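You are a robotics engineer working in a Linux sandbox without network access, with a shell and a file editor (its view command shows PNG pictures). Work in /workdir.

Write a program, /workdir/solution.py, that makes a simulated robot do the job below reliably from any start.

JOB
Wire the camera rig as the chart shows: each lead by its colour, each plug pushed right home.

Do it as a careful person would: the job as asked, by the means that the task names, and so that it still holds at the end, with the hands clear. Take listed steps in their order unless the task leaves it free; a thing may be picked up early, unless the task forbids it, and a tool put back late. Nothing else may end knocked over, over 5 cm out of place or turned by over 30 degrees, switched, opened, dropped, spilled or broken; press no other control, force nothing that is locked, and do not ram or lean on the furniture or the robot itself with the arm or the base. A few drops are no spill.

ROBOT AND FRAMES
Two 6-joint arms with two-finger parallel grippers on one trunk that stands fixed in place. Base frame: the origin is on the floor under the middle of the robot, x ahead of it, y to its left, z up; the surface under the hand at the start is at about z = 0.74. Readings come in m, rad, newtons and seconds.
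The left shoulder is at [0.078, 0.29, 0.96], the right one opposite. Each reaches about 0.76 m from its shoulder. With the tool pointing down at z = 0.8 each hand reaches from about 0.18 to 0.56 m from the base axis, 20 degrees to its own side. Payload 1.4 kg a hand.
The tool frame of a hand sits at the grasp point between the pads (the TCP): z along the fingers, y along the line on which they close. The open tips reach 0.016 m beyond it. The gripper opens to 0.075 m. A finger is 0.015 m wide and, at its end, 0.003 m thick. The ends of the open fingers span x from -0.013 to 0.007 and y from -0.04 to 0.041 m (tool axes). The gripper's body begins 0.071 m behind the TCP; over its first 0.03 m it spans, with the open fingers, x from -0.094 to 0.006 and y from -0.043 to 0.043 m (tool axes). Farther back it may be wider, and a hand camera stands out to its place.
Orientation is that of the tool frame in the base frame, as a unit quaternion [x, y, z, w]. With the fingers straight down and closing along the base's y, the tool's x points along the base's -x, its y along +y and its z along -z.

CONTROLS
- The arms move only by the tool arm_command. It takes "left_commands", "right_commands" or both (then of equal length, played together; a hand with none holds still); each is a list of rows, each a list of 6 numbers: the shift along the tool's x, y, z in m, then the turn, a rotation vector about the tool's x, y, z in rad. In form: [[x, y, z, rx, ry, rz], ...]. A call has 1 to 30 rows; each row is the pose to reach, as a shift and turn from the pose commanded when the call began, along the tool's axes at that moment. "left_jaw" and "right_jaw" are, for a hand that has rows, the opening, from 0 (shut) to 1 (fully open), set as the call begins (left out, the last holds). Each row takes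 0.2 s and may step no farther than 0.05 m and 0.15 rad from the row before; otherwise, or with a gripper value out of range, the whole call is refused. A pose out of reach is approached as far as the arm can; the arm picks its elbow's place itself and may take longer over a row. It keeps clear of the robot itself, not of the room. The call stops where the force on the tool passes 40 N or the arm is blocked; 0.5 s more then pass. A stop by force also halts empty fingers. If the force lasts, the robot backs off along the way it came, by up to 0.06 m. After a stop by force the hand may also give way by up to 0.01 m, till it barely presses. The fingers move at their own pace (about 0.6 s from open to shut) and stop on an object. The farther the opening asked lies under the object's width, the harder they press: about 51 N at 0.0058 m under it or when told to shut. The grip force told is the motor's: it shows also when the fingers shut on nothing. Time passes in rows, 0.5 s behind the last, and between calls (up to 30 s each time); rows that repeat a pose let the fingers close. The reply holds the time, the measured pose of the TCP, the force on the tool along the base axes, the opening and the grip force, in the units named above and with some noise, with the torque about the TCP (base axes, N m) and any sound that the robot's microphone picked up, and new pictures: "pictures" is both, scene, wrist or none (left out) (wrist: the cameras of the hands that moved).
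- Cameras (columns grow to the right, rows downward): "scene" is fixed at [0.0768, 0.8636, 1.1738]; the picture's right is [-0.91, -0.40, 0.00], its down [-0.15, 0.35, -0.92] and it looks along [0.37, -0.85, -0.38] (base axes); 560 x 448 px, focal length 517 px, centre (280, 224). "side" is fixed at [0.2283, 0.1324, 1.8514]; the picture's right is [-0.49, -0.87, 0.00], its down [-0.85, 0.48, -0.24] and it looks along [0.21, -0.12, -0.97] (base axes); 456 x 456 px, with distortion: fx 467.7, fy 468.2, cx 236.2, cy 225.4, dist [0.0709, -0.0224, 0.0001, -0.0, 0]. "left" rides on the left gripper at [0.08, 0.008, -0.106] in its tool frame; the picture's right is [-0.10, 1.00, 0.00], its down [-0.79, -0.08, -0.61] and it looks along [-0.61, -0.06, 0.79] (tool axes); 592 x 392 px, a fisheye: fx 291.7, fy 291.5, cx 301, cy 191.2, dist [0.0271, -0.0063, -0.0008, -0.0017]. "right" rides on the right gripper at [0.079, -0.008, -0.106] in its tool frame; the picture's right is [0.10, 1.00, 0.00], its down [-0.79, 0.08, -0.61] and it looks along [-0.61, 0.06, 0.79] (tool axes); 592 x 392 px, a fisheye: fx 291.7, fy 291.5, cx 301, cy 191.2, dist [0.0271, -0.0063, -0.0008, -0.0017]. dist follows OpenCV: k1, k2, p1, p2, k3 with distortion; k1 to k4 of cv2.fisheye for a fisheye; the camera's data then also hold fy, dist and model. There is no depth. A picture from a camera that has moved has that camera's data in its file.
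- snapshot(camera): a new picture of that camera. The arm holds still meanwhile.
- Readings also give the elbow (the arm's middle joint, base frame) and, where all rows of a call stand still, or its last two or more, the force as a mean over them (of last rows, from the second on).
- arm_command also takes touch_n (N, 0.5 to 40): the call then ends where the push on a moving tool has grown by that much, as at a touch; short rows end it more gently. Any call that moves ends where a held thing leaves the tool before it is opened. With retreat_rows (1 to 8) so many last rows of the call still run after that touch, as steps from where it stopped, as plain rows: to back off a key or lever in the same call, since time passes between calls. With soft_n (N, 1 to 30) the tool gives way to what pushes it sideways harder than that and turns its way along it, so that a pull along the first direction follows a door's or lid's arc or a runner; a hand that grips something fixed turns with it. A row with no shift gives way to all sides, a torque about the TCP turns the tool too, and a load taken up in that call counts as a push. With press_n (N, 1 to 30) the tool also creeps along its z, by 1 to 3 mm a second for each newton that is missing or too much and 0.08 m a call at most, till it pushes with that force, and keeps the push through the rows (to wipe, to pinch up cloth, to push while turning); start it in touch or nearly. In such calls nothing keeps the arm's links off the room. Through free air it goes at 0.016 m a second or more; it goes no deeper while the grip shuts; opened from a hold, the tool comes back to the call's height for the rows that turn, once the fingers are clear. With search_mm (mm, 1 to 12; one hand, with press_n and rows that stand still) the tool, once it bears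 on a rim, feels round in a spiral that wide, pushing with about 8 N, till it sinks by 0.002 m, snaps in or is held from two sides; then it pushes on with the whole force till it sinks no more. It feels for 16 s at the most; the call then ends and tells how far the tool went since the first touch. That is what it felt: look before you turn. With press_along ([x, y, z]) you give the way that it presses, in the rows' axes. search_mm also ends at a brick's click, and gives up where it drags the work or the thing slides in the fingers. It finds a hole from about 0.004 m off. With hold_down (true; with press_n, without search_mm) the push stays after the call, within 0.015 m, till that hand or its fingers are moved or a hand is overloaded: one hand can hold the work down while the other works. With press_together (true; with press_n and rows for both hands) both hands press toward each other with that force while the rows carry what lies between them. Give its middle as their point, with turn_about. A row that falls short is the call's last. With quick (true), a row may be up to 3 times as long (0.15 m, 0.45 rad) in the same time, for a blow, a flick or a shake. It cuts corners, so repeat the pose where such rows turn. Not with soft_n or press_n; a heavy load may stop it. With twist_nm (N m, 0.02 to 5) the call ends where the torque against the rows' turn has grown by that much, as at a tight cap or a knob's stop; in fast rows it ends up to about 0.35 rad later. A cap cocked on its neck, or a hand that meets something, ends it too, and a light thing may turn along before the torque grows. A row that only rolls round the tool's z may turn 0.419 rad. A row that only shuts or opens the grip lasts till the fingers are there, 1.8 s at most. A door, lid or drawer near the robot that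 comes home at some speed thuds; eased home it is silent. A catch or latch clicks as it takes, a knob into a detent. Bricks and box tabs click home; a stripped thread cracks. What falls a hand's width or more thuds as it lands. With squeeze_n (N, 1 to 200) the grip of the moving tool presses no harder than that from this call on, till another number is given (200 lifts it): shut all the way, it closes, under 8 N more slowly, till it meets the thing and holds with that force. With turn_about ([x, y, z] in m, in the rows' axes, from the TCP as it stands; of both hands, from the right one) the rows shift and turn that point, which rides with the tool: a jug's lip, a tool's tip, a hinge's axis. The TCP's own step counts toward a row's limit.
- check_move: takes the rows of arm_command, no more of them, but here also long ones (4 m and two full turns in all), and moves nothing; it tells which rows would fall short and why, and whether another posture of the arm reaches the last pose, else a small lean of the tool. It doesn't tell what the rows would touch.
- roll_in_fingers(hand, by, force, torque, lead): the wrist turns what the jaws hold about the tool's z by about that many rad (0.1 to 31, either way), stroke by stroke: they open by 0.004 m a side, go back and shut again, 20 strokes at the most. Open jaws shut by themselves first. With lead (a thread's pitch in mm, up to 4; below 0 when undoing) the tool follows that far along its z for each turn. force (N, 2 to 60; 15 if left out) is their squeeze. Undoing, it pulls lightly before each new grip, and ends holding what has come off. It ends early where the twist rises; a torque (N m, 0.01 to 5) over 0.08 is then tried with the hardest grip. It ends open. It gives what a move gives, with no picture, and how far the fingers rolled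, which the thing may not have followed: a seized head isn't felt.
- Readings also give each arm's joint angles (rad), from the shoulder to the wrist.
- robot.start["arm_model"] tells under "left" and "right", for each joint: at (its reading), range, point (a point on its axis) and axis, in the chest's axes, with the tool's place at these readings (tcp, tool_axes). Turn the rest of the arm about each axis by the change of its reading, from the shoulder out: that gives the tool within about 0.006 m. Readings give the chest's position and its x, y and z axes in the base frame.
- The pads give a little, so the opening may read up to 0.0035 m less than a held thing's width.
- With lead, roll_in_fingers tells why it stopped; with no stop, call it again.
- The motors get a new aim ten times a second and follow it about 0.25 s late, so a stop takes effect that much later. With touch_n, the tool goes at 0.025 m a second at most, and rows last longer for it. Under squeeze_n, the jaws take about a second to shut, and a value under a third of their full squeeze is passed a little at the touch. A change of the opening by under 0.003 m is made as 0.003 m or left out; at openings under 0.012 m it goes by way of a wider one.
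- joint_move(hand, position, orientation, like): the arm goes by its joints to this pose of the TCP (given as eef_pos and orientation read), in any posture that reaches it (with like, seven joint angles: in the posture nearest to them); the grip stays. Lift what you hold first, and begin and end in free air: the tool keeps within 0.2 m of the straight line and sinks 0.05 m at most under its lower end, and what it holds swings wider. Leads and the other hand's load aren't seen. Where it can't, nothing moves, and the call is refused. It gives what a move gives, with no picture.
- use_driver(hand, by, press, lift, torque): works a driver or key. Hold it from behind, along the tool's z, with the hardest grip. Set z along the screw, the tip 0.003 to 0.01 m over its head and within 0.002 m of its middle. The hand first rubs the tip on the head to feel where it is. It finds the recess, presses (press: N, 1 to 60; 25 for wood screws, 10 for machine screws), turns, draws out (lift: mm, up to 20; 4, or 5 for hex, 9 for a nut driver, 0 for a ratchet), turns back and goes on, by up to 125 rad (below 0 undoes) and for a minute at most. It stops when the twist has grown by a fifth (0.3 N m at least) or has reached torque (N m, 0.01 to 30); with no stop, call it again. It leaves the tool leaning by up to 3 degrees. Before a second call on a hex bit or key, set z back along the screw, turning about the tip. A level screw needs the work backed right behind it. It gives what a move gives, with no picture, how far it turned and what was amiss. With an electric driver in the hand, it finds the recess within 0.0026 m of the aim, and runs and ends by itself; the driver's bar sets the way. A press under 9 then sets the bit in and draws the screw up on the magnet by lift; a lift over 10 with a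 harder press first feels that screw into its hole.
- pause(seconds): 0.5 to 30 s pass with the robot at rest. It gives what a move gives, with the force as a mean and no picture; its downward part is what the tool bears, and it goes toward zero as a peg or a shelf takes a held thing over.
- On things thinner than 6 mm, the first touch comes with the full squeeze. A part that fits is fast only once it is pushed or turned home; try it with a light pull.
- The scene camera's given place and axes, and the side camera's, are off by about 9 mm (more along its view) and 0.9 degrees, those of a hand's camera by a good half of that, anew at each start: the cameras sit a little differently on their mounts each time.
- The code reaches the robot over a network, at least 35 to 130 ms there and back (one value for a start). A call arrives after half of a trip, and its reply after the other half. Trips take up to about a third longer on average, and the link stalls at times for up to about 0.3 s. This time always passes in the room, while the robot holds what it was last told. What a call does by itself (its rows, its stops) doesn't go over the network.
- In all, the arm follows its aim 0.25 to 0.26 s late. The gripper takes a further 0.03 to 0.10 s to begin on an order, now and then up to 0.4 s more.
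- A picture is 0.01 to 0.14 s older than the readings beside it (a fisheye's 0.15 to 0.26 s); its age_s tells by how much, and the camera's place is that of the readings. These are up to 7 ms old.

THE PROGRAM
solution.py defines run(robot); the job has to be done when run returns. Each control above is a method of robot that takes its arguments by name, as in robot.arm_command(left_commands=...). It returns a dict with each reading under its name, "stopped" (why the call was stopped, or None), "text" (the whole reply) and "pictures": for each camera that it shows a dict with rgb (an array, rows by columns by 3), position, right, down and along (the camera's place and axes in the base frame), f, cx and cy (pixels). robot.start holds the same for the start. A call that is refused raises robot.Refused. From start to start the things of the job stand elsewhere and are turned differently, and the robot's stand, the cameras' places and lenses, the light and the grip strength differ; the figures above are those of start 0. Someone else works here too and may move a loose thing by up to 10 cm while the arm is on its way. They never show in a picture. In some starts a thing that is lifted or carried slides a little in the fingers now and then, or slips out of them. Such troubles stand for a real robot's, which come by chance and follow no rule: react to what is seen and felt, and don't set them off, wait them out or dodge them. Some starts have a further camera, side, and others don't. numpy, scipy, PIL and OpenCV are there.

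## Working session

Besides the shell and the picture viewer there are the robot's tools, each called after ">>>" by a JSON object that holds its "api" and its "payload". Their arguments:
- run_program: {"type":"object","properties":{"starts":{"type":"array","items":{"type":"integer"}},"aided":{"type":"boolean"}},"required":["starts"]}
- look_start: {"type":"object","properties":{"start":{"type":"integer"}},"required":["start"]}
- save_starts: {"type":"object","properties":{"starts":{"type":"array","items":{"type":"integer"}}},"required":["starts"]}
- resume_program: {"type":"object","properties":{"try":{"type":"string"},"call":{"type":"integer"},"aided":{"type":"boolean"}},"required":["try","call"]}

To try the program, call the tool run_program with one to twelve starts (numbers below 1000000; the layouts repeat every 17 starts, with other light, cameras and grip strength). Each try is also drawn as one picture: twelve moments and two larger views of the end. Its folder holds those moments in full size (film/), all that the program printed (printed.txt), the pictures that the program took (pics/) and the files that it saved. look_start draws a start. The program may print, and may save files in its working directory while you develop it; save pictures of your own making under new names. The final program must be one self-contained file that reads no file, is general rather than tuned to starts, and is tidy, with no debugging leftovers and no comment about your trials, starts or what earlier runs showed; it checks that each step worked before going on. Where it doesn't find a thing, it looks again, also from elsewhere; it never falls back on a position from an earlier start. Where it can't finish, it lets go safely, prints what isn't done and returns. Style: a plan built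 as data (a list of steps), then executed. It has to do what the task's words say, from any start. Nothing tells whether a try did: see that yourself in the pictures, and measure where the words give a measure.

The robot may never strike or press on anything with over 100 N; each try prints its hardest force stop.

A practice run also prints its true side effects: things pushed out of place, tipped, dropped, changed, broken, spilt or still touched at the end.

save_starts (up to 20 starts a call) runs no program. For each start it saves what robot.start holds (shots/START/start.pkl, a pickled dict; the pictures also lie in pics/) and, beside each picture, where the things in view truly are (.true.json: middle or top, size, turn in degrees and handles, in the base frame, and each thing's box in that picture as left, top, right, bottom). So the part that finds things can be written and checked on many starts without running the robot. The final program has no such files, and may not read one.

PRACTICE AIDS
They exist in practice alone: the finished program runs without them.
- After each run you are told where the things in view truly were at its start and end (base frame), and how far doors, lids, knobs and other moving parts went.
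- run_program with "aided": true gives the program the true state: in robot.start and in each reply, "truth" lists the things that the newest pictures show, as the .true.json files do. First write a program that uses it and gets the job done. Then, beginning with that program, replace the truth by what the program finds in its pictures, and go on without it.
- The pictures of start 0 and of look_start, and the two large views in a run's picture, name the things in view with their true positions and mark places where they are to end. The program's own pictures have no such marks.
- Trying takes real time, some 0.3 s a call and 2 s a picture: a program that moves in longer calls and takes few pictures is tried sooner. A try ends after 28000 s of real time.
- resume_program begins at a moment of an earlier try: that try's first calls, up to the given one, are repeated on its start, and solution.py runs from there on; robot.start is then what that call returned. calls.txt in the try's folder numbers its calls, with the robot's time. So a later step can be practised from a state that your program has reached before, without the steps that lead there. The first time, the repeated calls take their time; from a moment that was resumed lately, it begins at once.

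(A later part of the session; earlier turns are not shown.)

```bash
cd /workdir && sed -n 1,420p job.py
```

```text
from lib import *  #dev

# -------------------------------------------------------------- loose plugs

TILT = 27 * DEG
HOLD_AT = 23.5 * MM
ON_TABLE = np.diag([0.004, 0.004, 0.0003, 0.005, 0.005, 0.2]) ** 2
BRIGHT = (1.0, 0.0, 0.0)
IN_SOCKET = np.diag([0.004, 0.0008, 0.0006, 0.02, 0.05, 0.03]) ** 2


def socket_pose(socket):
    return Pose((0, SOCKETS[socket][1] * MM, 0))


def spread_about(pose, view, sizes):
    """A covariance from sizes along and across the line of sight to pose, and about pose's axes."""
    ray = (pose.p - view.camera.p) / np.linalg.norm(pose.p - view.camera.p)
    along, across, *turns = np.array(sizes) ** 2
    spread = np.zeros((6, 6))
    spread[:3, :3] = across * np.eye(3) + (along - across) * np.outer(ray, ray)
    spread[3:, 3:] = pose.R @ np.diag(turns) @ pose.R.T
    return spread


def spread_in_hand(pose, view, sizes):
    """A covariance for a held plug: sizes along, up and across the line of sight, and about its axes at the grip."""
    ray = (pose.p - view.camera.p) / np.linalg.norm(pose.p - view.camera.p)
    up = np.cross(ray, pose.R[:, 1]) / np.linalg.norm(np.cross(ray, pose.R[:, 1]))
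    root = np.zeros((6, 6))
    root[:3, :3] = np.c_[ray, up, np.cross(ray, up)] * sizes[:3] * MM
    root[3:, 3:] = pose.R * sizes[3:] * DEG
    root[:3, 3:] = -skew(HOLD_AT * pose.R[:, 0]) @ root[3:, 3:]
    return root @ root.T


def pinched(held):
    """The pose that the pads force on a plug which lay at held in the tool's frame."""
    ahead = held.R[:, 0] * (1, 0, 1) / np.hypot(held.R[0, 0], held.R[2, 0])
    return Pose(held.p * (1, 0, 1), np.c_[ahead, (0, 1, 0), np.cross(ahead, (0, 1, 0))])


def slide(pose, view, axis, by):
    """pose, moved along the line of sight till its coordinate axis has changed by so much."""
    ray = pose.p - view.camera.p
    return pose.shifted(*(ray * by / ray[axis]))


def lattice(xs, ys, z):
    return np.array([(x, y, z) for x in xs for y in ys])


def intrusion(points, sockets):
    """How far points lie inside the strip of the table over which the cords of some sockets will hang."""
    ys = [socket_pose(socket).p[1] for socket in sockets]
    margin = np.interp(points[..., 0], (-0.13, -0.05), (0.016, 0.03))
    return margin + np.minimum(max(ys) - points[..., 1], points[..., 1] - min(ys))


class Grip:
    """A way to take a lead with the fingertips on the table; tool is given in the plug's frame."""

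    def __init__(self, shape, spot=Pose((-HOLD_AT, 0, 0)), tilt=TILT, flipped=False, clutter=0.0):
        self.spot, self.tilt, self.flipped, self.clutter = spot, tilt, flipped, clutter
        self.on_body = spot.p[0] > -shape.length
        self.width = shape.width if self.on_body else 6 * MM
        self.jaw = self.width + (7 * MM if clutter > 0.05 and self.on_body else 11 * MM)
        heading = flat_pose(spot.p, spot.yaw + np.pi * flipped)
        tool = heading @ tool_pose((-10 * MM * np.sin(tilt), 0, 0), 0, tilt)
        self.tool = tool.shifted(z=-shape.height / 2 - (tool @ FINGER)[:, 2].min())


class Plug:
    """A loose plug as it was last seen."""

    def __init__(self, colour, shape, pose, score, ground):
        self.colour, self.shape, self.pose, self.score, self.ground = colour, shape, pose, score, ground
        self.mix, self.lead = PAINTS[colour][1], np.zeros(2)
        self.trail = ground.trail(colour, shape, pose)
        self.beside = ground.view.free.copy()
        for part in shape.parts:
            hull = cv2.convexHull(ground.view.project(pose @ part).round().astype(np.int32))
            cv2.fillConvexPoly(self.beside, hull, 0)
            cv2.polylines(self.beside, [hull], True, 0, 4)
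        self.grip = Grip(shape, clutter=self.clutter(Pose((-HOLD_AT, 0, 0)), shape.width))
        top = ground.view.paints_at(pose @ lattice(np.arange(-30, -2) * MM, (-0.002, 0.002), shape.height / 2))
        neutral = (COLOURS.index("white"), COLOURS.index("black"), BARE, -1)
        self.covered = float((~np.isin(top, (COLOURS.index(colour), *neutral))).mean())
        around = ground.view.paints_at(pose @ lattice(np.arange(-40, 20, 3) * MM, (-0.025, -0.016, 0.016, 0.025), 0))
        self.on_table = (around == BARE).sum() > 0.25 * (around >= 0).sum()

    @property
    def middle(self):
        return self.pose @ np.array([-self.shape.length / 2, 0, 0])

    @property
    def spine(self):
        """Points from the nose to the end of the boot."""
        return self.pose @ lattice((self.shape.nose, -self.shape.length / 2, -self.shape.length - self.shape.boot), (0,), 0)

    def clutter(self, spot, width):
        """The share of the room for the fingers at spot that is taken by other things."""
        gaps = width / 2 + np.arange(1.5, 9) * MM
        room = self.pose @ spot @ lattice(np.arange(-8, 8.1, 1.5) * MM, np.r_[gaps, -gaps], 0)
        room[:, 2] = TABLE_Z + 2.5 * MM
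        view = self.ground.view
        shown = sample(self.beside, view.project(room), cv2.INTER_NEAREST) > 0
        return float((shown & (view.paints_at(room) != BARE)).sum() / max(shown.sum(), len(room) / 2))

    def gone_in(self, view):
        """Whether a view shows the bare table where the plug lay."""
        body = self.pose @ lattice(np.arange(-30, -1) * MM, (-0.003, 0, 0.003), 0)
        return (view.paints_at(body) == BARE).mean() > 0.5

    def grips(self):
        """The ways to take hold of the plug or its cord, in order to move it."""
        spots = [(Pose((-back * MM, 0, 0)), self.shape.width) for back in (10, 17, 24, 29)]
        spots += [(Pose((-43 * MM, 0, 0)), 8 * MM)] + [(self.pose.inv() @ pose, 7 * MM) for pose in self.trail]
        for spot, width in spots:
            clutter = self.clutter(spot, width)
            for tilt, flipped in itertools.product(np.array([-12, 8, 24, 35]) * DEG, (False, True)):
                yield Grip(self.shape, spot, tilt, flipped, clutter)


# ------------------------------------------------------------------- the job

# The chart, from right to left; this is also the order of work, so that each cord comes to lie on the finished ones.
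WIRING = {
    "orange": ("LAMP/POWER", "SUPPLY/LAMP"),
    "black": ("SUPPLY/TRIGGER", "TRIGGER/POWER"),
    "purple": ("TRIGGER/SYNC B", "CAMERA B/SYNC"),
    "yellow": ("TRIGGER/SYNC A", "CAMERA A/SYNC"),
    "green": ("CAMERA B/DATA", "RECORDER/CAM B"),
    "red": ("CAMERA A/DATA", "RECORDER/CAM A"),
    "white": ("RECORDER/LAN", "NETWORK/LAN"),
}
CLEAR_Z = 0.04
CARRY_Z = 0.02
# x and z of the tool, its tilt and its opening, for looks at the table
LOOKOUTS = [(-0.17, 0.09, 0, 0.0), (-0.09, 0.04, 15, 0.075), (-0.24, 0.10, -15, 0.0), (-0.12, 0.04, 32, 0.075)]
# where the nose is aimed, try by try, in mm to the left of and above a socket's middle
AIMS = [(0, 0.4), (0, 0.4), (0, -0.8), (0, 1.6), (1.3, 0.4), (-1.3, 0.4), (0, -2), (0, 2.8)]
# newtons, row by row
FEEL = (4, 7.5, 7.5)
PUSHES = [(10, 20, 30, 25, 11, 3, 3), (11, 23, 33, 26, 12, 3, 3), (12, 25, 36, 26, 12, 3, 3)]


class Setback(Exception):
    """A step that did not work out."""


class Job:
    """The state of the work. Its steps may give further steps, which are then taken first."""

    def __init__(self, robot):
        self.robot, self.front = robot, Front()
        self.hands = {side: Hand(robot, side, self.front) for side in ("left", "right")}
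        self.wiring = {socket: colour for colour, ends in WIRING.items() for socket in ends}
        self.shapes = {colour: Shape(SOCKETS[socket][0]) for socket, colour in self.wiring.items()}
        self.loose, self.awkward = [], set()
        self.seated, self.proud = set(), set()
        self.tries, self.clearings, self.searches, self.checks = Counter(), Counter(), Counter(), 0
        self.tried_spots, self.checked = [], False
        self.hand = None

    # ---- moving about

    def use(self, side):
        """Makes the hand of a side the working one, with the other one out of its way."""
        if self.hand and self.hand.side != side:
            self.park(self.hand.side)
        self.hand = self.hands[side]
        return self.hand

    def go(self, *waypoints, **options):
        view = self.hand.move(*waypoints, **options)
        if self.hand.stopped:
            raise Setback("the arm met something")
        return view

    def look(self, *waypoints, **options):
        return self.settle(self.go(*waypoints, look=True, **options))

    def settle(self, view):
        """Places a view by the rig's lettering, with the known plugs left out."""
        for socket in self.seated:
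            view.cover(self.shapes[self.wiring[socket]], socket_pose(socket))
        if self.hand.load:
            view.cover(self.hand.load.shape, self.hand.tool @ self.hand.load.held)
        before = view.camera  #dev
        self.hand.sight(view)
        view.jump = dd(view.camera.minus(before))  #dev
        return view

    def route(self, goal):
        """Waypoints to goal that pass over everything on the table."""
        here = self.hand.tool
        rise = [here.shifted(z=CLEAR_Z - here.p[2])] if here.p[2] < CLEAR_Z - 0.008 else []
        drop = [goal.shifted(z=CLEAR_Z - goal.p[2])] if goal.p[2] < CLEAR_Z - 0.008 else []
        return rise + drop + [goal]

    def sides_near(self, y):
        """Both sides, first the one that is nearer to a place along the rig."""
        place = self.hands["left"].base.inv() @ np.array([0, y, 0])
        return ("left", "right") if place[1] > 0 else ("right", "left")

    def clearance(self, points):
        """How far points stay from the devices and the seated plugs."""
        boxes = [((0.1, 0, -0.011), (0.105, 0.42, 0.053))]
        for socket in self.seated:
            shape, y = self.shapes[self.wiring[socket]], socket_pose(socket).p[1]
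            boxes += [((-0.016, y, -0.001), (0.017, shape.width / 2, shape.height / 2 + 0.001)),
                      ((-0.040, y, -0.002), (0.008, 0.005, 0.006))]
        middles, halves = np.array(boxes).transpose(1, 0, 2)
        gaps = abs(points[:, None] - middles) - halves
        return (np.linalg.norm(gaps.clip(0), axis=2) + gaps.max(2).clip(None, 0)).min()

    def allows(self, side, pose, grip):
        """Whether a hand can take a grip on a plug at pose without touching the devices or the seated plugs."""
        tool = pose @ grip.tool
        return (abs(tool.yaw) < 110 * DEG and self.clearance(tool @ gripper_points(grip.jaw)) > 0.0025
                and self.hands[side].reaches(tool))

    # ---- keeping track of the plugs

    def missing(self, colour):
        """How many plugs of a colour are still to be plugged in."""
        return sum(self.wiring[socket] == colour for socket in self.wiring.keys() - self.seated)

    def lying(self, colour):
        return [plug for plug in self.loose if plug.colour == colour]

    def note(self, view):
        """Brings the list of loose plugs up to date from a view; gives those that it shows."""
        ground, fresh = Ground(view), []
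        for colour, shape in self.shapes.items():
            lenient = self.searches[colour] > 1
            for score, pose in ground.plugs(colour, shape) if self.missing(colour) else ():
                pose, agreeing = shape.fit(view, PAINTS[colour][1], pose, ON_TABLE, reaches=(3, 2, 1.5))
                plug = Plug(colour, shape, flat_pose(pose.p, pose.yaw), score, ground)
                plain = ground.shows(shape, pose) and score > 0.55 and agreeing > 0.4
                if plug.on_table and abs(pose.p[1]) < 0.58 and (plain and (len(plug.trail) > 1 or score > 0.7) or lenient and len(plug.trail) > 3):
                    fresh.append(plug)
        older = [plug for plug in self.loose if not plug.gone_in(view)]
        self.loose = []
        for plug in sorted(fresh, key=lambda plug: -plug.score) + older:
            apart = all(np.linalg.norm(plug.middle - other.middle) > 0.011 for other in self.loose)
            if apart and len(self.lying(plug.colour)) < self.missing(plug.colour):
                self.loose.append(plug)
        D.keep('note', view, [(p.shape, p.pose) for p in self.loose], f"{view.patches} {view.jump}", ' '.join(f"{p.colour[:2]}({p.pose.p[0]*1e3:.0f},{p.pose.p[1]*1e3:.0f},{p.pose.yaw/DEG:.0f} s{p.score:.2f} c{p.grip.clutter:.2f} v{p.covered:.2f} t{len(p.trail)})" for p in fresh))  #dev
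        return [plug for plug in fresh if plug in self.loose]

    def plug_in(self, view, socket):
        """The pose of the plug that is seen in a socket, or None."""
        colour, hole = self.wiring[socket], socket_pose(socket)
        shape = self.shapes[colour].behind(0)
        mix = BRIGHT if colour == "white" else PAINTS[colour][1]
        fits = [shape.fit(view, mix, hole.shifted(-out), IN_SOCKET, reaches=(4, 3, 2, 1.5)) for out in (0, 0.006)]
        pose, agreeing = max(fits, key=lambda fit: fit[1] + 4 * fit[0].p[0].clip(None, 0))
        body = view.paints_at(pose @ lattice(np.arange(-29, -3) * MM, (-0.003, 0, 0.003), 0.003))
        boot = view.paints_at(pose @ lattice(np.arange(-48, -40) * MM, (-0.001, 0, 0.001), 0))
        share = (boot != BARE).mean() if colour == "white" else (body == COLOURS.index(colour)).mean()
        D.keep('seat', view, [(shape, pose)], socket, view.patches, pp(hole.inv() @ pose), round(agreeing, 2), round(share, 2), np.array([f[0].p[0] * 1e3 for f in fits]))  #dev
        return pose if share > 0.5 and agreeing > (0.5 if colour == "white" else 0.3) else None

    @staticmethod
    def home(pose):
        """Whether a plug that is seen at pose sits deep and straight in its socket."""
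        return pose is not None and pose.p[0] > -0.0015 and abs(pose.yaw) < 2 * DEG

    # ---- choosing what to do

    def fitter(self, plug, socket, pose=None):
        """The side that can take a plug as it lies, or from pose, and put it into socket; or None."""
        hole, pose = socket_pose(socket), pose or plug.pose
        for side in self.sides_near((2 * hole.p[1] + pose.p[1]) / 3):
            if self.allows(side, pose, plug.grip) and self.hands[side].reaches(hole @ plug.grip.tool, 0.025):
                return side

    def strip(self, socket, plug):
        """The sockets whose cords a loose plug has to keep clear of, once socket is filled."""
        return (socket,) if self.wiring[socket] == plug.colour else WIRING[self.wiring[socket]]

    def in_way(self, plug, socket):
        """The other loose plugs that would come to lie under a cord if plug were put into socket."""
        others = [other for other in self.loose if other is not plug and self.clearings[socket] < 4]
        return [other for other in others if intrusion(other.spine, self.strip(socket, other)).max() > 0]

    def cost(self, plug, socket):
        """How unpromising it is to put plug into socket next."""
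        left = socket == WIRING[plug.colour][1]
        crossed = any((other.middle[1] > plug.middle[1]) == left for other in self.lying(plug.colour) if other is not plug)
        return (len(self.in_way(plug, socket)) + 2 * crossed + 0.5 * left + 0.3 * self.tries[socket]
                + 1.5 * plug.grip.clutter + 4 * plug.covered)

    def tow_grip(self, plug):
        """The best side and grip for moving a plug to a handier place."""
        def cost(grip):
            spot, heading = plug.pose @ grip.spot.p, (plug.pose @ grip.tool).yaw
            tried = sum(np.linalg.norm(spot - other) < 0.01 for other in self.tried_spots)
            return (4 * grip.clutter + 8 * abs(grip.spot.p[0] + HOLD_AT) + 0.3 * (not grip.on_body) + 0.5 * tried
                    + 0.4 * abs(grip.tilt - 20 * DEG) + 0.15 * heading ** 2)

        for grip in sorted(plug.grips(), key=cost):
            for side in self.sides_near(plug.middle[1]):
                if self.allows(side, plug.pose, grip):
                    return side, grip
        raise Setback("there is no way to take hold of the plug")

    def free_place(self, plug, least, planned):
        """A clear place for the held plug, at least so far from where it lay and away from filled and planned sockets."""
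        ground, hand, y = plug.ground, self.hand, socket_pose(plug.socket).p[1]
        taken = np.where(ground.seen, ~np.isin(ground.paint, (BARE, COLOURS.index(plug.colour))), 0.2).astype(np.float32)
        for other in self.loose:
            end = other.trail[-1] if other.trail else other.pose @ Pose((-0.05, 0, 0))
            cord = [other.spine[-1]] + [pose.p for pose in other.trail] + [end @ np.array([-0.05, 0, 0])]
            for line, width in ((other.spine, 16), (cord, 8)):
                cv2.polylines(taken, [ground.cells(line).round().astype(np.int32)], False, 1.0, width)
        crowd = cv2.blur(taken, (61, 37))
        places = lattice(np.arange(-0.14, -0.064, 0.005), plug.middle[1] + np.arange(-0.2, 0.2, 0.004), 0)
        shifts = places[:, :2] - plug.pose.p[:2]
        costs = 6 * sample(crowd, ground.cells(places - [0.02, 0, 0]), cv2.INTER_NEAREST)
        costs += 6 * np.linalg.norm(shifts, axis=1) + 1.5 * abs(places[:, 1] - y)
        costs += 2 * (np.linalg.norm(shifts, axis=1) < least)
        costs += 0 if plug.taken.on_body else 60 * (abs(shifts[:, 1]) + shifts[:, 0]).clip(0)
        for mate in self.lying(plug.colour):
            costs += 0.8 * ((places[:, 1] > mate.middle[1]) != (plug.middle[1] > mate.middle[1]))
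        depths = [intrusion(places + [0.012, 0, 0], self.strip(socket, plug)) for socket in self.seated | planned]
        costs += np.interp(np.max(depths, 0), (-0.012, 0, 0.02), (0, 0.8, 2)) if depths else 0
        for place, kept in itertools.product(places[costs.argsort()[:300]], (0, 0.3, 0.6)):
            pose = plug.shape.lying(*place[:2], kept * plug.pose.yaw)
            tool = pose @ plug.taken.tool
            turn = abs(tool.yaw - (plug.pose @ plug.taken.tool).yaw)
            clear = self.clearance(tool @ gripper_points(plug.taken.jaw)) > 0.004
            if turn < 170 * DEG and clear and hand.reaches(tool) and self.fitter(plug, plug.socket, flat_pose(pose.p)):
                return pose
        return plug.pose

    # ---- steps: getting ready

    def park(self, side):
        hand = self.hand = self.hands[side]
        hand.move(*self.route(hand.base @ tool_pose((0.33, 0.42 * hand.sign, 0.97), 0, 10 * DEG)), hold=0)
        self.hand = None

    def calibrate(self, side):
        """Finds how the hand's camera sits, and where the rig stands."""
        hand = self.use(side)
        nominal = hand.mount  #dev
        for x, y, tilt in ((0.38, 0.2, 20), (0.36, 0.3, 8), (0.33, 0.13, 28)):
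            shots = []
            for jaw in (0.075, 0.052, 0.03):
                self.go(tool_pose((x, y * hand.sign, 0.86), 0, tilt * DEG), jaw=jaw, hold=4, look=True)
                shots.append((hand.reply["pictures"][side], hand.width))
            mount, agreeing = fit_mount(shots, hand.mount)
            if agreeing > 0.7:
                break
        if agreeing < 0.5:
            raise Setback("the fingers are not to be made out")
        hand.mount = mount
        view = hand.view(shots[-1][0])
        others = [(0.40, 0.12, 0.85, 28), (0.37, 0.28, 0.85, 22), (0.44, 0.2, 0.88, 20), (0.35, 0.1, 0.84, 25)]
        while not hand.find_rig(view):
            if not others:
                raise Setback("the rig is not in view")
            x, y, z, tilt = others.pop(0)
            view = self.go(tool_pose((x, y * hand.sign, z), 0, tilt * DEG), jaw=0.0, look=True)
        D.keep('rig', view, [], side, 'mount', dd(hand.mount.minus(nominal)), round(agreeing, 2), view.patches, pp(hand.base.inv()))  #dev
        for y in (0.33, 0.08):
            view = self.look(tool_pose((-0.11, y * hand.sign, 0.04), 0, 25 * DEG))
            D.keep('cal', view, [], view.patches, view.jump)  #dev

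    def survey(self, side):
        for y in (0.06, 0.18, 0.30, 0.42):
            self.look_out(y * self.hands[side].sign, LOOKOUTS[0], side)

    def look_out(self, y, lookout, side):
        x, z, tilt, jaw = lookout
        goal = tool_pose((x, y, z), 0, tilt * DEG)
        if self.hands[side].reaches(goal):
            self.use(side)
            self.note(self.look(*self.route(goal), jaw=jaw))

    # ---- steps: wiring

    def wire(self):
        """Chooses the next piece of work, till all plugs are in or nothing is left to try."""
        if any([hand.heard("pop") for hand in self.hands.values()]) and self.checks < 8:
            return [("check_all",), ("wire",)]
        lost = [colour for colour in WIRING if len(self.lying(colour)) < self.missing(colour)]
        for colour in lost:
            if not self.searches[colour]:
                return [("search", colour), ("wire",)]
        for (most_tries, most_searches), (colour, sockets) in itertools.product(((7, 2), (12, 4)), WIRING.items()):
            choices = [(plug, socket) for socket in sockets for plug in self.lying(colour)
                       if socket not in self.seated and self.tries[socket] < most_tries]
            if choices:
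                return [("approach", *min(choices, key=lambda choice: self.cost(*choice))), ("wire",)]
            if colour in lost and self.searches[colour] < most_searches:
                return [("search", colour), ("wire",)]
        if not self.checked and self.checks < 8:
            return [("check_all",), ("wire",)]

    def search(self, colour):
        """Looks from one place after another till the plugs of a colour are accounted for."""
        self.searches[colour] += 1
        D.say('===== search', colour)  #dev
        middle = np.mean([socket_pose(socket).p[1] for socket in WIRING[colour]]) + 0.03 * (self.searches[colour] - 1)
        for lookout, step in itertools.product(LOOKOUTS, (0, 1, -1, 2, -2)):
            self.look_out(middle + 0.08 * step, lookout, self.sides_near(middle + 0.03 * step)[0])
            if len(self.lying(colour)) == self.missing(colour):
                return
        return [("check_all",)]

    def outlook(self, plug, side):
        """Makes ready the hand, if possible of that side, that can look at a plug from close by; gives its pose."""
        x, y = np.clip(plug.middle[0] - 0.015, -0.2, -0.065), np.clip(plug.middle[1], -0.5, 0.5)
        for ahead, side, tilt, share in itertools.product((0, 0.04), (side, *self.hands), (12, 25, 0, -12), (1, 0.5, 0)):
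            goal = tool_pose((min(x + ahead, -0.065), y, CLEAR_Z), share * np.clip(plug.pose.yaw, -0.9, 0.9), tilt * DEG)
            if self.hands[side].reaches(goal):
```

```bash
cd /workdir && sed -n 330,648p lib.py
```

```text
            directions += [side * (b - a) / np.linalg.norm(b - a)] * n
    return np.array(points), np.array(directions)


def outline_pixels(lens, mount, width):
    """Points on the fingers' outlines, their pixels and the pixels' inward normals."""
    points, directions = finger_outline(width)
    uv = lens.pixels(mount.inv() @ points)
    along = lens.pixels(mount.inv() @ (points + 1e-4 * directions)) - uv
    return points, uv, along[:, ::-1] * [1, -1] / np.linalg.norm(along, axis=1)[:, None]


def guess_mounts(shots, nominal):
    """The shifts of the camera that best put the dark fingers inside their outlines."""
    across, along = np.arange(-16, 16.1, 1.6) * MM, np.arange(-36, 36.1, 3) * MM
    shifts = np.array(list(itertools.product(across, across, along))) @ nominal.R.T
    scores = np.zeros(len(shifts))
    for picture, width in shots:
        lens, shade = Lens(picture), np.log(cv2.GaussianBlur(picture["rgb"][..., 2] + np.float32(5), (0, 0), 1.2))
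        points, _, inward = outline_pixels(lens, nominal, width)
        uv = lens.pixels(nominal.inv() @ (points - shifts[:, None]))
        outside, inside = (sample(shade, uv + k * inward, cv2.INTER_LINEAR) for k in (-3.5, 3.5))
        scores += np.clip(outside - inside, -0.4, 0.4).sum(1)
    return [nominal.shifted(*shift) for shift in shifts[np.argsort(-scores)[:5]]]


def refine_mount(shots, mount, nominal):
    prior = np.diag(1 / np.repeat([8 * MM, 0.008], 3) ** 2)
    for reach in (6, 4, 3, 2, 2):
        normal, pull, agreeing = prior.copy(), prior @ mount.minus(nominal), []
        for picture, width in shots:
            lens = Lens(picture)
            points, uv, inward = outline_pixels(lens, mount, width)
            offset, strength = find_edges(picture["rgb"][..., 2].astype(np.float32), uv, inward, reach)
            slopes = -np.einsum("ni,nik->nk", inward, lens.motion_slopes(mount, points, mount.p))
            w = (strength > 3) / (1 + (offset / (0.02 * reach ** 2 + 0.1 * reach)) ** 2) / 0.2 ** 2
            normal += slopes.T @ (w[:, None] * slopes)
            pull -= slopes.T @ (w * offset)
            agreeing.append((strength > 3) & (abs(offset) < 0.6))
        mount = mount.nudged(-np.linalg.solve(normal, pull))
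    return mount, float(np.mean(agreeing))


def fit_mount(shots, nominal):
    """The camera's true pose in the tool frame and how well it fits the fingers in (picture, opening) pairs."""
    return max((refine_mount(shots, guess, nominal) for guess in guess_mounts(shots, nominal)), key=lambda fit: fit[1])


# ------------------------------------------------------------------ pictures

TABLE_RGB = np.array([63.0, 90.0, 110.0])
# colour of a lead: its RGB where the table reads TABLE_RGB, and a mix of RGB that brings it out
PAINTS = {
    "white": ((164, 162, 147), (1.0, 0.0, -0.57)),
    "red": ((138, 46, 37), (1.0, -1.0, 0.0)),
    "green": ((48, 102, 57), (-0.5, 1.0, -0.6)),
    "yellow": ((148, 122, 29), (0.5, 0.5, -0.8)),
    "purple": ((70, 47, 88), (0.6, -1.0, 0.45)),
    "black": ((40, 42, 41), (0.0, -0.3, -0.5)),
    "orange": ((170, 93, 38), (0.9, 0.0, -0.6)),
}
COLOURS = list(PAINTS)
BARE = len(COLOURS)


def table_colour(rgb):
    """The median colour of the bluish table top in a picture, or None."""
    soft = cv2.GaussianBlur(rgb.astype(np.float32) + 1, (0, 0), 1.5)[::3, ::3]
    red, blue = np.log(soft[..., 0] / soft[..., 1]), np.log(soft[..., 2] / soft[..., 1])
    table = (abs(red + 0.36) < 0.17) & (abs(blue - 0.21) < 0.14) & (soft[..., 1] > 35)
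    return np.median(soft[table], 0) if table.sum() > 1500 else None


class View:
    """A hand camera's picture, balanced on the table's colour, with the gripper masked out."""

    def __init__(self, picture, mount, width, table):
        self.lens, self.camera, self.sighted = Lens(picture), None, False
        self.rgb = picture["rgb"].astype(np.float32) * np.float32(TABLE_RGB / table)
        self.glaring = (picture["rgb"][..., 0] > 248) & (picture["rgb"][..., 1] < 215)
        self.gray = cv2.cvtColor(self.rgb, cv2.COLOR_RGB2GRAY)
        rows, columns = self.gray.shape
        self.free = np.zeros((rows, columns), np.uint8)
        cv2.circle(self.free, tuple(int(c) for c in self.lens.centre), 320, 1, -1)
        self.free[[0, -1]] = self.free[:, [0, -1]] = 0
        palm = cv2.convexHull(self.project(PALM, mount).astype(np.float32))[:, 0]
        finger = np.vstack([FINGER, FINGER_ROOT])
        for corners in [palm] + [self.project(finger_points(finger, width, side), mount) for side in (1, -1)]:
            cv2.fillPoly(self.free, [corners.round().astype(np.int32)], 0)
        self.free = cv2.erode(self.free, np.ones((5, 5), np.uint8))
        self.open, self._paint = self.free.copy(), None

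    def cover(self, shape, pose):
        """Marks what a plug at pose hides."""
        for part in shape.parts:
            seen = self.camera.inv() @ (pose @ part)
            if seen[:, 2].min() > 0.02:
                hull = cv2.convexHull(self.lens.pixels(seen).round().astype(np.int32))
                cv2.fillConvexPoly(self.open, hull, 0)
                cv2.polylines(self.open, [hull], True, 0, 7)

    def project(self, points, camera=None):
        return self.lens.pixels((camera or self.camera).inv() @ points)

    def paints_at(self, points):
        """The index of the colour seen at each point, or -1 where the gripper hides it."""
        uv = self.project(points)
        return np.where(sample(self.free, uv, cv2.INTER_NEAREST), sample(self.paint, uv, cv2.INTER_NEAREST), np.int8(-1))

    @property
    def paint(self):
        """For each pixel the index of the lead colour that it shows; BARE for the table."""
        if self._paint is None:
            soft = cv2.GaussianBlur(self.rgb, (0, 0), 0.7) + 1
            red, green, blue = soft.transpose(2, 0, 1)
            clipped_orange = self.glaring & (abs(blue / green - 0.49) < 0.16)
            soft[clipped_orange, 0] = np.maximum(red, 1.7 * green)[clipped_orange]
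            samples = np.array([PAINTS[c][0] for c in COLOURS] + [TABLE_RGB], np.float32)
            samples /= np.linalg.norm(samples, axis=1)[:, None]
            paint = (soft @ samples.T).argmax(2).astype(np.uint8)
            white, black = COLOURS.index("white"), COLOURS.index("black")
            neutral = (paint == white) | (paint == black)
            paint[neutral] = np.where(green[neutral] > 75, white, black)
            block = np.ones((3, 3), np.uint8)
            core = cv2.morphologyEx(np.uint8(paint == black), cv2.MORPH_OPEN, block[:2, :2])
            paint[(cv2.dilate(core, block) > 0) & (paint == BARE) & (green < 75)] = black
            self._paint = paint
        return self._paint


# ----------------------------------------------------------------- the plugs

# body length, width, height, rounding; boot length and end diameters; nose length, width, height (mm)
SHAPES = {
    "lan": (32, 17, 14, 2, 13, 8.5, 4.8, 11, 11.8, 8),
    "usb": (32, 17, 12, 2, 12, 8.3, 4.9, 8, 12, 4.5),
    "jack": (32, 13, 13, 0.8, 13, 8.6, 4.8, 12.5, 3.5, 3.5),
    "dc": (32, 13, 13, 0.8, 13, 8.6, 4.8, 8.5, 5.5, 5.5),
}


def ring(x, diameter, n=28):
    a = np.arange(n) * 2 * np.pi / n
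    return np.c_[np.full(n, x), diameter / 2 * np.cos(a), diameter / 2 * np.sin(a)]


class Shape:
    """A kind of plug as three convex parts; its origin is the shoulder, x runs along the nose."""

    def __init__(self, kind, size=None):
        length, width, height, r, boot, d0, d1, nose, nose_w, nose_h = np.array(size or SHAPES[kind]) * MM
        self.kind, self.round = kind, kind in ("jack", "dc")
        self.length, self.width, self.height, self.nose, self.boot = length, width, height, nose, boot
        signs = np.array(list(itertools.product((-1, 1), repeat=3)))
        if self.round:
            profile = ((0, 2), (0.3, 0.6), (1, 0))
            body = np.vstack([ring(x, width - cut * r) for inset, cut in profile
                              for x in (-inset * r, inset * r - length)])
            tip = np.vstack([ring(0, nose_w, 16), ring(nose, nose_w, 16)])
        else:
            bulges = np.array(list(itertools.product((0.0, 1.0), repeat=3))[1:])
            corner = np.array([length, width, height]) / 2 - r + r * bulges / np.linalg.norm(bulges, axis=1)[:, None]
            body = (signs[:, None] * corner).reshape(-1, 3) - [length / 2, 0, 0]
            tip = signs * np.array([nose, nose_w, nose_h]) / 2 + [nose / 2, 0, 0]
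        self.parts = [body, np.vstack([ring(-length, d0), ring(-length - boot, d1)]), tip]
        # Only a LAN plug's nose has the colour of its body.
        self.painted = self.parts if kind == "lan" else self.parts[:2]

    def behind(self, x):
        """The same plug, cut down to its boot and the part of its body that lies behind x."""
        cut = copy.copy(self)
        cut.painted = [self.parts[0][self.parts[0][:, 0] < x + 1.5 * MM], self.parts[1]]
        return cut

    def lying(self, x, y, yaw):
        return flat_pose((x, y, TABLE_Z + self.height / 2), yaw)

    def outline(self, view, pose, step=1.5):
        """Points and outward normals along the silhouette of body and boot, where no other painted part adjoins."""
        hulls = []
        for part in self.painted:
            uv = view.project(pose @ part)
            order = cv2.convexHull(uv.astype(np.float32), returnPoints=False)[:, 0]
            corners = uv[order]
            sides = np.roll(corners, -1, 0) - corners
            lengths = np.linalg.norm(sides, axis=1) + 1e-9
            normals = sides[:, ::-1] * [1, -1] / lengths[:, None]
            normals *= np.sign(((corners - corners.mean(0)) * normals).sum())
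            hulls.append((part[order], corners, sides, lengths, normals))
        found = []
        for k, (points, corners, sides, lengths, normals) in enumerate(hulls[:2]):
            run = np.r_[0, np.cumsum(lengths)]
            at = np.arange(step / 2, run[-1], step)
            i = np.searchsorted(run, at) - 1
            share = ((at - run[i]) / lengths[i])[:, None]
            uv, ahead = corners[i] + share * sides[i], np.roll(points, -1, 0)
            keep = np.ones(len(at), bool) if k != 1 else points[i, 0] != ahead[i, 0]
            for m, other in enumerate(hulls):
                if m != k:
                    keep &= ((uv[:, None] - other[1]) * other[4]).sum(2).max(1) > 1.0
            local = points[i] + share * (ahead[i] - points[i])
            found.append(np.c_[local, normals[i]][keep])
        found = np.vstack(found)
        return pose @ found[:, :3], found[:, 3:]

    def fit(self, view, mix, expected, spread, reaches=(6, 4, 3, 2, 1.5, 1.5), start=None):
        """The plug's pose and the share of its outline that agrees; mix is the mix of RGB that brings it out."""
        pose, prior, agreeing = start or expected, np.linalg.inv(spread), 0.0
        contrast = view.rgb @ np.float32(mix)
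        for reach in reaches:
            points, normals = self.outline(view, pose)
            uv = view.project(points)
            use = (sample(view.free, uv, cv2.INTER_NEAREST) > 0) if len(uv) else np.zeros(0, bool)
            if use.sum() < 15:
                return expected, 0.0
            points, normals, uv = points[use], normals[use], uv[use]
            offset, strength = find_edges(contrast, uv, normals, reach)
            slopes = np.einsum("ni,nik->nk", normals, view.lens.motion_slopes(view.camera, points, pose.p))
            step, trust = np.zeros(6), np.clip((strength - 2) / 6, 0, 1)
            for tolerance in (reach, reach / 2, max(0.4, reach / 4)):
                w = trust / (1 + ((offset - slopes @ step) / tolerance) ** 2) ** 2 / 0.6 ** 2
                step = np.linalg.solve(slopes.T @ (w[:, None] * slopes) + prior,
                                       slopes.T @ (w * offset) - prior @ pose.minus(expected))
            pose = pose.nudged(step)
            agreeing = float(((abs(offset - slopes @ step) < 0.8) & (strength > 2.5)).mean())
        return pose, agreeing

    def seek(self, view, mix, expected, spread):
        """Like fit; where the outline agrees poorly, it also begins from before and behind the expected place."""
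        best = self.fit(view, mix, expected, spread)
        for shift in (-0.005, 0.005) if best[1] < 0.7 else ():
            pose, agreeing = self.fit(view, mix, expected, spread, start=expected @ Pose((shift, 0, 0)))
            best = (pose, agreeing) if agreeing > best[1] + 0.1 else best
        return best


class Ground:
    """A view laid flat, a millimetre to the cell, at the height of the lying plugs' axes."""

    LEVEL = TABLE_Z + 6.5 * MM

    def __init__(self, view):
        self.view, eye = view, view.camera.p
        self.xs, self.ys = np.arange(-450, 39) * MM, eye[1] + np.arange(-339, 339) * MM
        grid = np.stack(np.broadcast_arrays(self.xs[None], self.ys[:, None], self.LEVEL), -1)
        uv = cv2.resize(view.project(grid[1::3, 1::3]).astype(np.float32), None, fx=3, fy=3)
        self.paint = sample(view.paint, uv, cv2.INTER_NEAREST)
        self.seen = sample(view.open, uv, cv2.INTER_NEAREST) > 0
        self.seen &= np.linalg.norm(grid - eye, axis=2) < 2.1 * (eye[2] - self.LEVEL)
        self.before_rig = grid[..., 0] < -0.011

    def cells(self, points):
        return (np.asarray(points)[..., :2] - (self.xs[0], self.ys[0])) / MM

    def shows(self, shape, pose):
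        """Whether the whole of a plug that lies at pose is in view."""
        xs = np.linspace(-shape.length - shape.boot - 0.004, 0.002, 8)
        points = pose @ np.array([(x, y, 0) for x in xs for y in (-0.009, 0.009)])
        return sample(self.seen.view(np.uint8), self.cells(points), cv2.INTER_NEAREST).mean() > 0.9

    def plugs(self, colour, shape):
        """Where plugs of a colour seem to lie: (score, pose) pairs."""
        free = self.seen & self.before_rig
        own, table = free & (self.paint == COLOURS.index(colour)), free & (self.paint == BARE)
        inside = (own - 1.0 * table - 0.15 * (free & ~own & ~table)).astype(np.float32)
        outside = own.astype(np.float32)
        mass = cv2.GaussianBlur(outside, (0, 0), 5.0) - cv2.blur(outside, (45, 45))
        found = []
        for _ in range(6):
            _, peak, _, (i, j) = cv2.minMaxLoc(mass)
            if peak < 0.3:
                break
            windows = [cv2.getRectSubPix(layer, (121, 121), (i, j)) for layer in (inside, outside)]
            spot = np.array([self.xs[i], self.ys[j], self.LEVEL])
            matches = sorted((self._match(shape, spot, yaw, windows) for yaw in np.arange(-180, 180, 10) * DEG),
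                             key=lambda item: -item[0])
            opposite = next(item for item in matches if item[1].R[:, 0] @ matches[0][1].R[:, 0] < -0.5)
            score, pose = max(matches[0], opposite,
                              key=lambda item: item[0] + 0.07 * len(self.trail(colour, shape, item[1], 4)))
            cv2.circle(mass, (i, j), 12, 0, -1)
            if score > 0.45:
                found.append((score, pose))
                ends = self.cells(pose @ np.array([[0, 0, 0], [-shape.length, 0, 0]])).round().astype(int)
                cv2.line(mass, tuple(ends[0]), tuple(ends[1]), 0, 24)
        return found

    def trail(self, colour, shape, pose, most=14):
        """Poses along a plug's cord, from its boot on, each heading toward the plug."""
        point, heading, found = pose @ np.array([-shape.length - shape.boot, 0, 0]), pose.yaw, []
        point[2], turns = TABLE_Z + 3 * MM, np.arange(-30, 31, 3) * DEG
        for _ in range(most):
            ways = np.c_[np.cos(heading + turns), np.sin(heading + turns), 0 * turns]
            paints = self.view.paints_at(point - ways[:, None] * np.arange(3, 25, 1.0)[:, None] * MM)
            shares = np.where(paints == COLOURS.index(colour), 1, 0.35 * (paints != BARE)).mean(1)
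            best = (gaussian_filter1d(shares, 2.0, mode="constant") - 0.1 * turns ** 2).argmax()
            if shares[best] < 0.5:
                break
            point, heading = point - 6 * MM * ways[best], heading + turns[best]
            found.append(flat_pose(point, heading))
        return found

    def _match(self, shape, spot, yaw, windows):
        """The best place near spot for a plug that points along yaw, and its score."""
        middle, eye = shape.lying(0, 0, yaw) @ Pose((shape.length / 2, 0, 0)), self.view.camera.p
        masks = np.zeros((3, 101, 101), np.uint8)
        for mask, part in zip(masks, shape.painted):
            rays = middle.shifted(*spot[:2]) @ part - eye
            corners = ((eye + rays * ((self.LEVEL - eye[2]) / rays[:, 2:]) - spot)[:, :2] / MM + 50) * 16
            cv2.fillConvexPoly(mask, cv2.convexHull(corners.astype(np.int32)), 1, shift=4)
        plug = masks.max(0)
        rim = np.float32(cv2.dilate(plug, np.ones((9, 9), np.uint8)) - plug)
        core = np.float32(cv2.erode(masks[0], np.ones((2, 2), np.uint8)) + 2 * (masks[1] > masks[0]))
        scores = cv2.matchTemplate(windows[0], core, cv2.TM_CCORR) - cv2.matchTemplate(windows[1], rim, cv2.TM_CCORR)
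        _, score, _, (u, v) = cv2.minMaxLoc(scores / core.sum())
        return score, middle.shifted(spot[0] + (u - 10) * MM, spot[1] + (v - 10) * MM)


# ------------------------------------------------------------------ the arms
```

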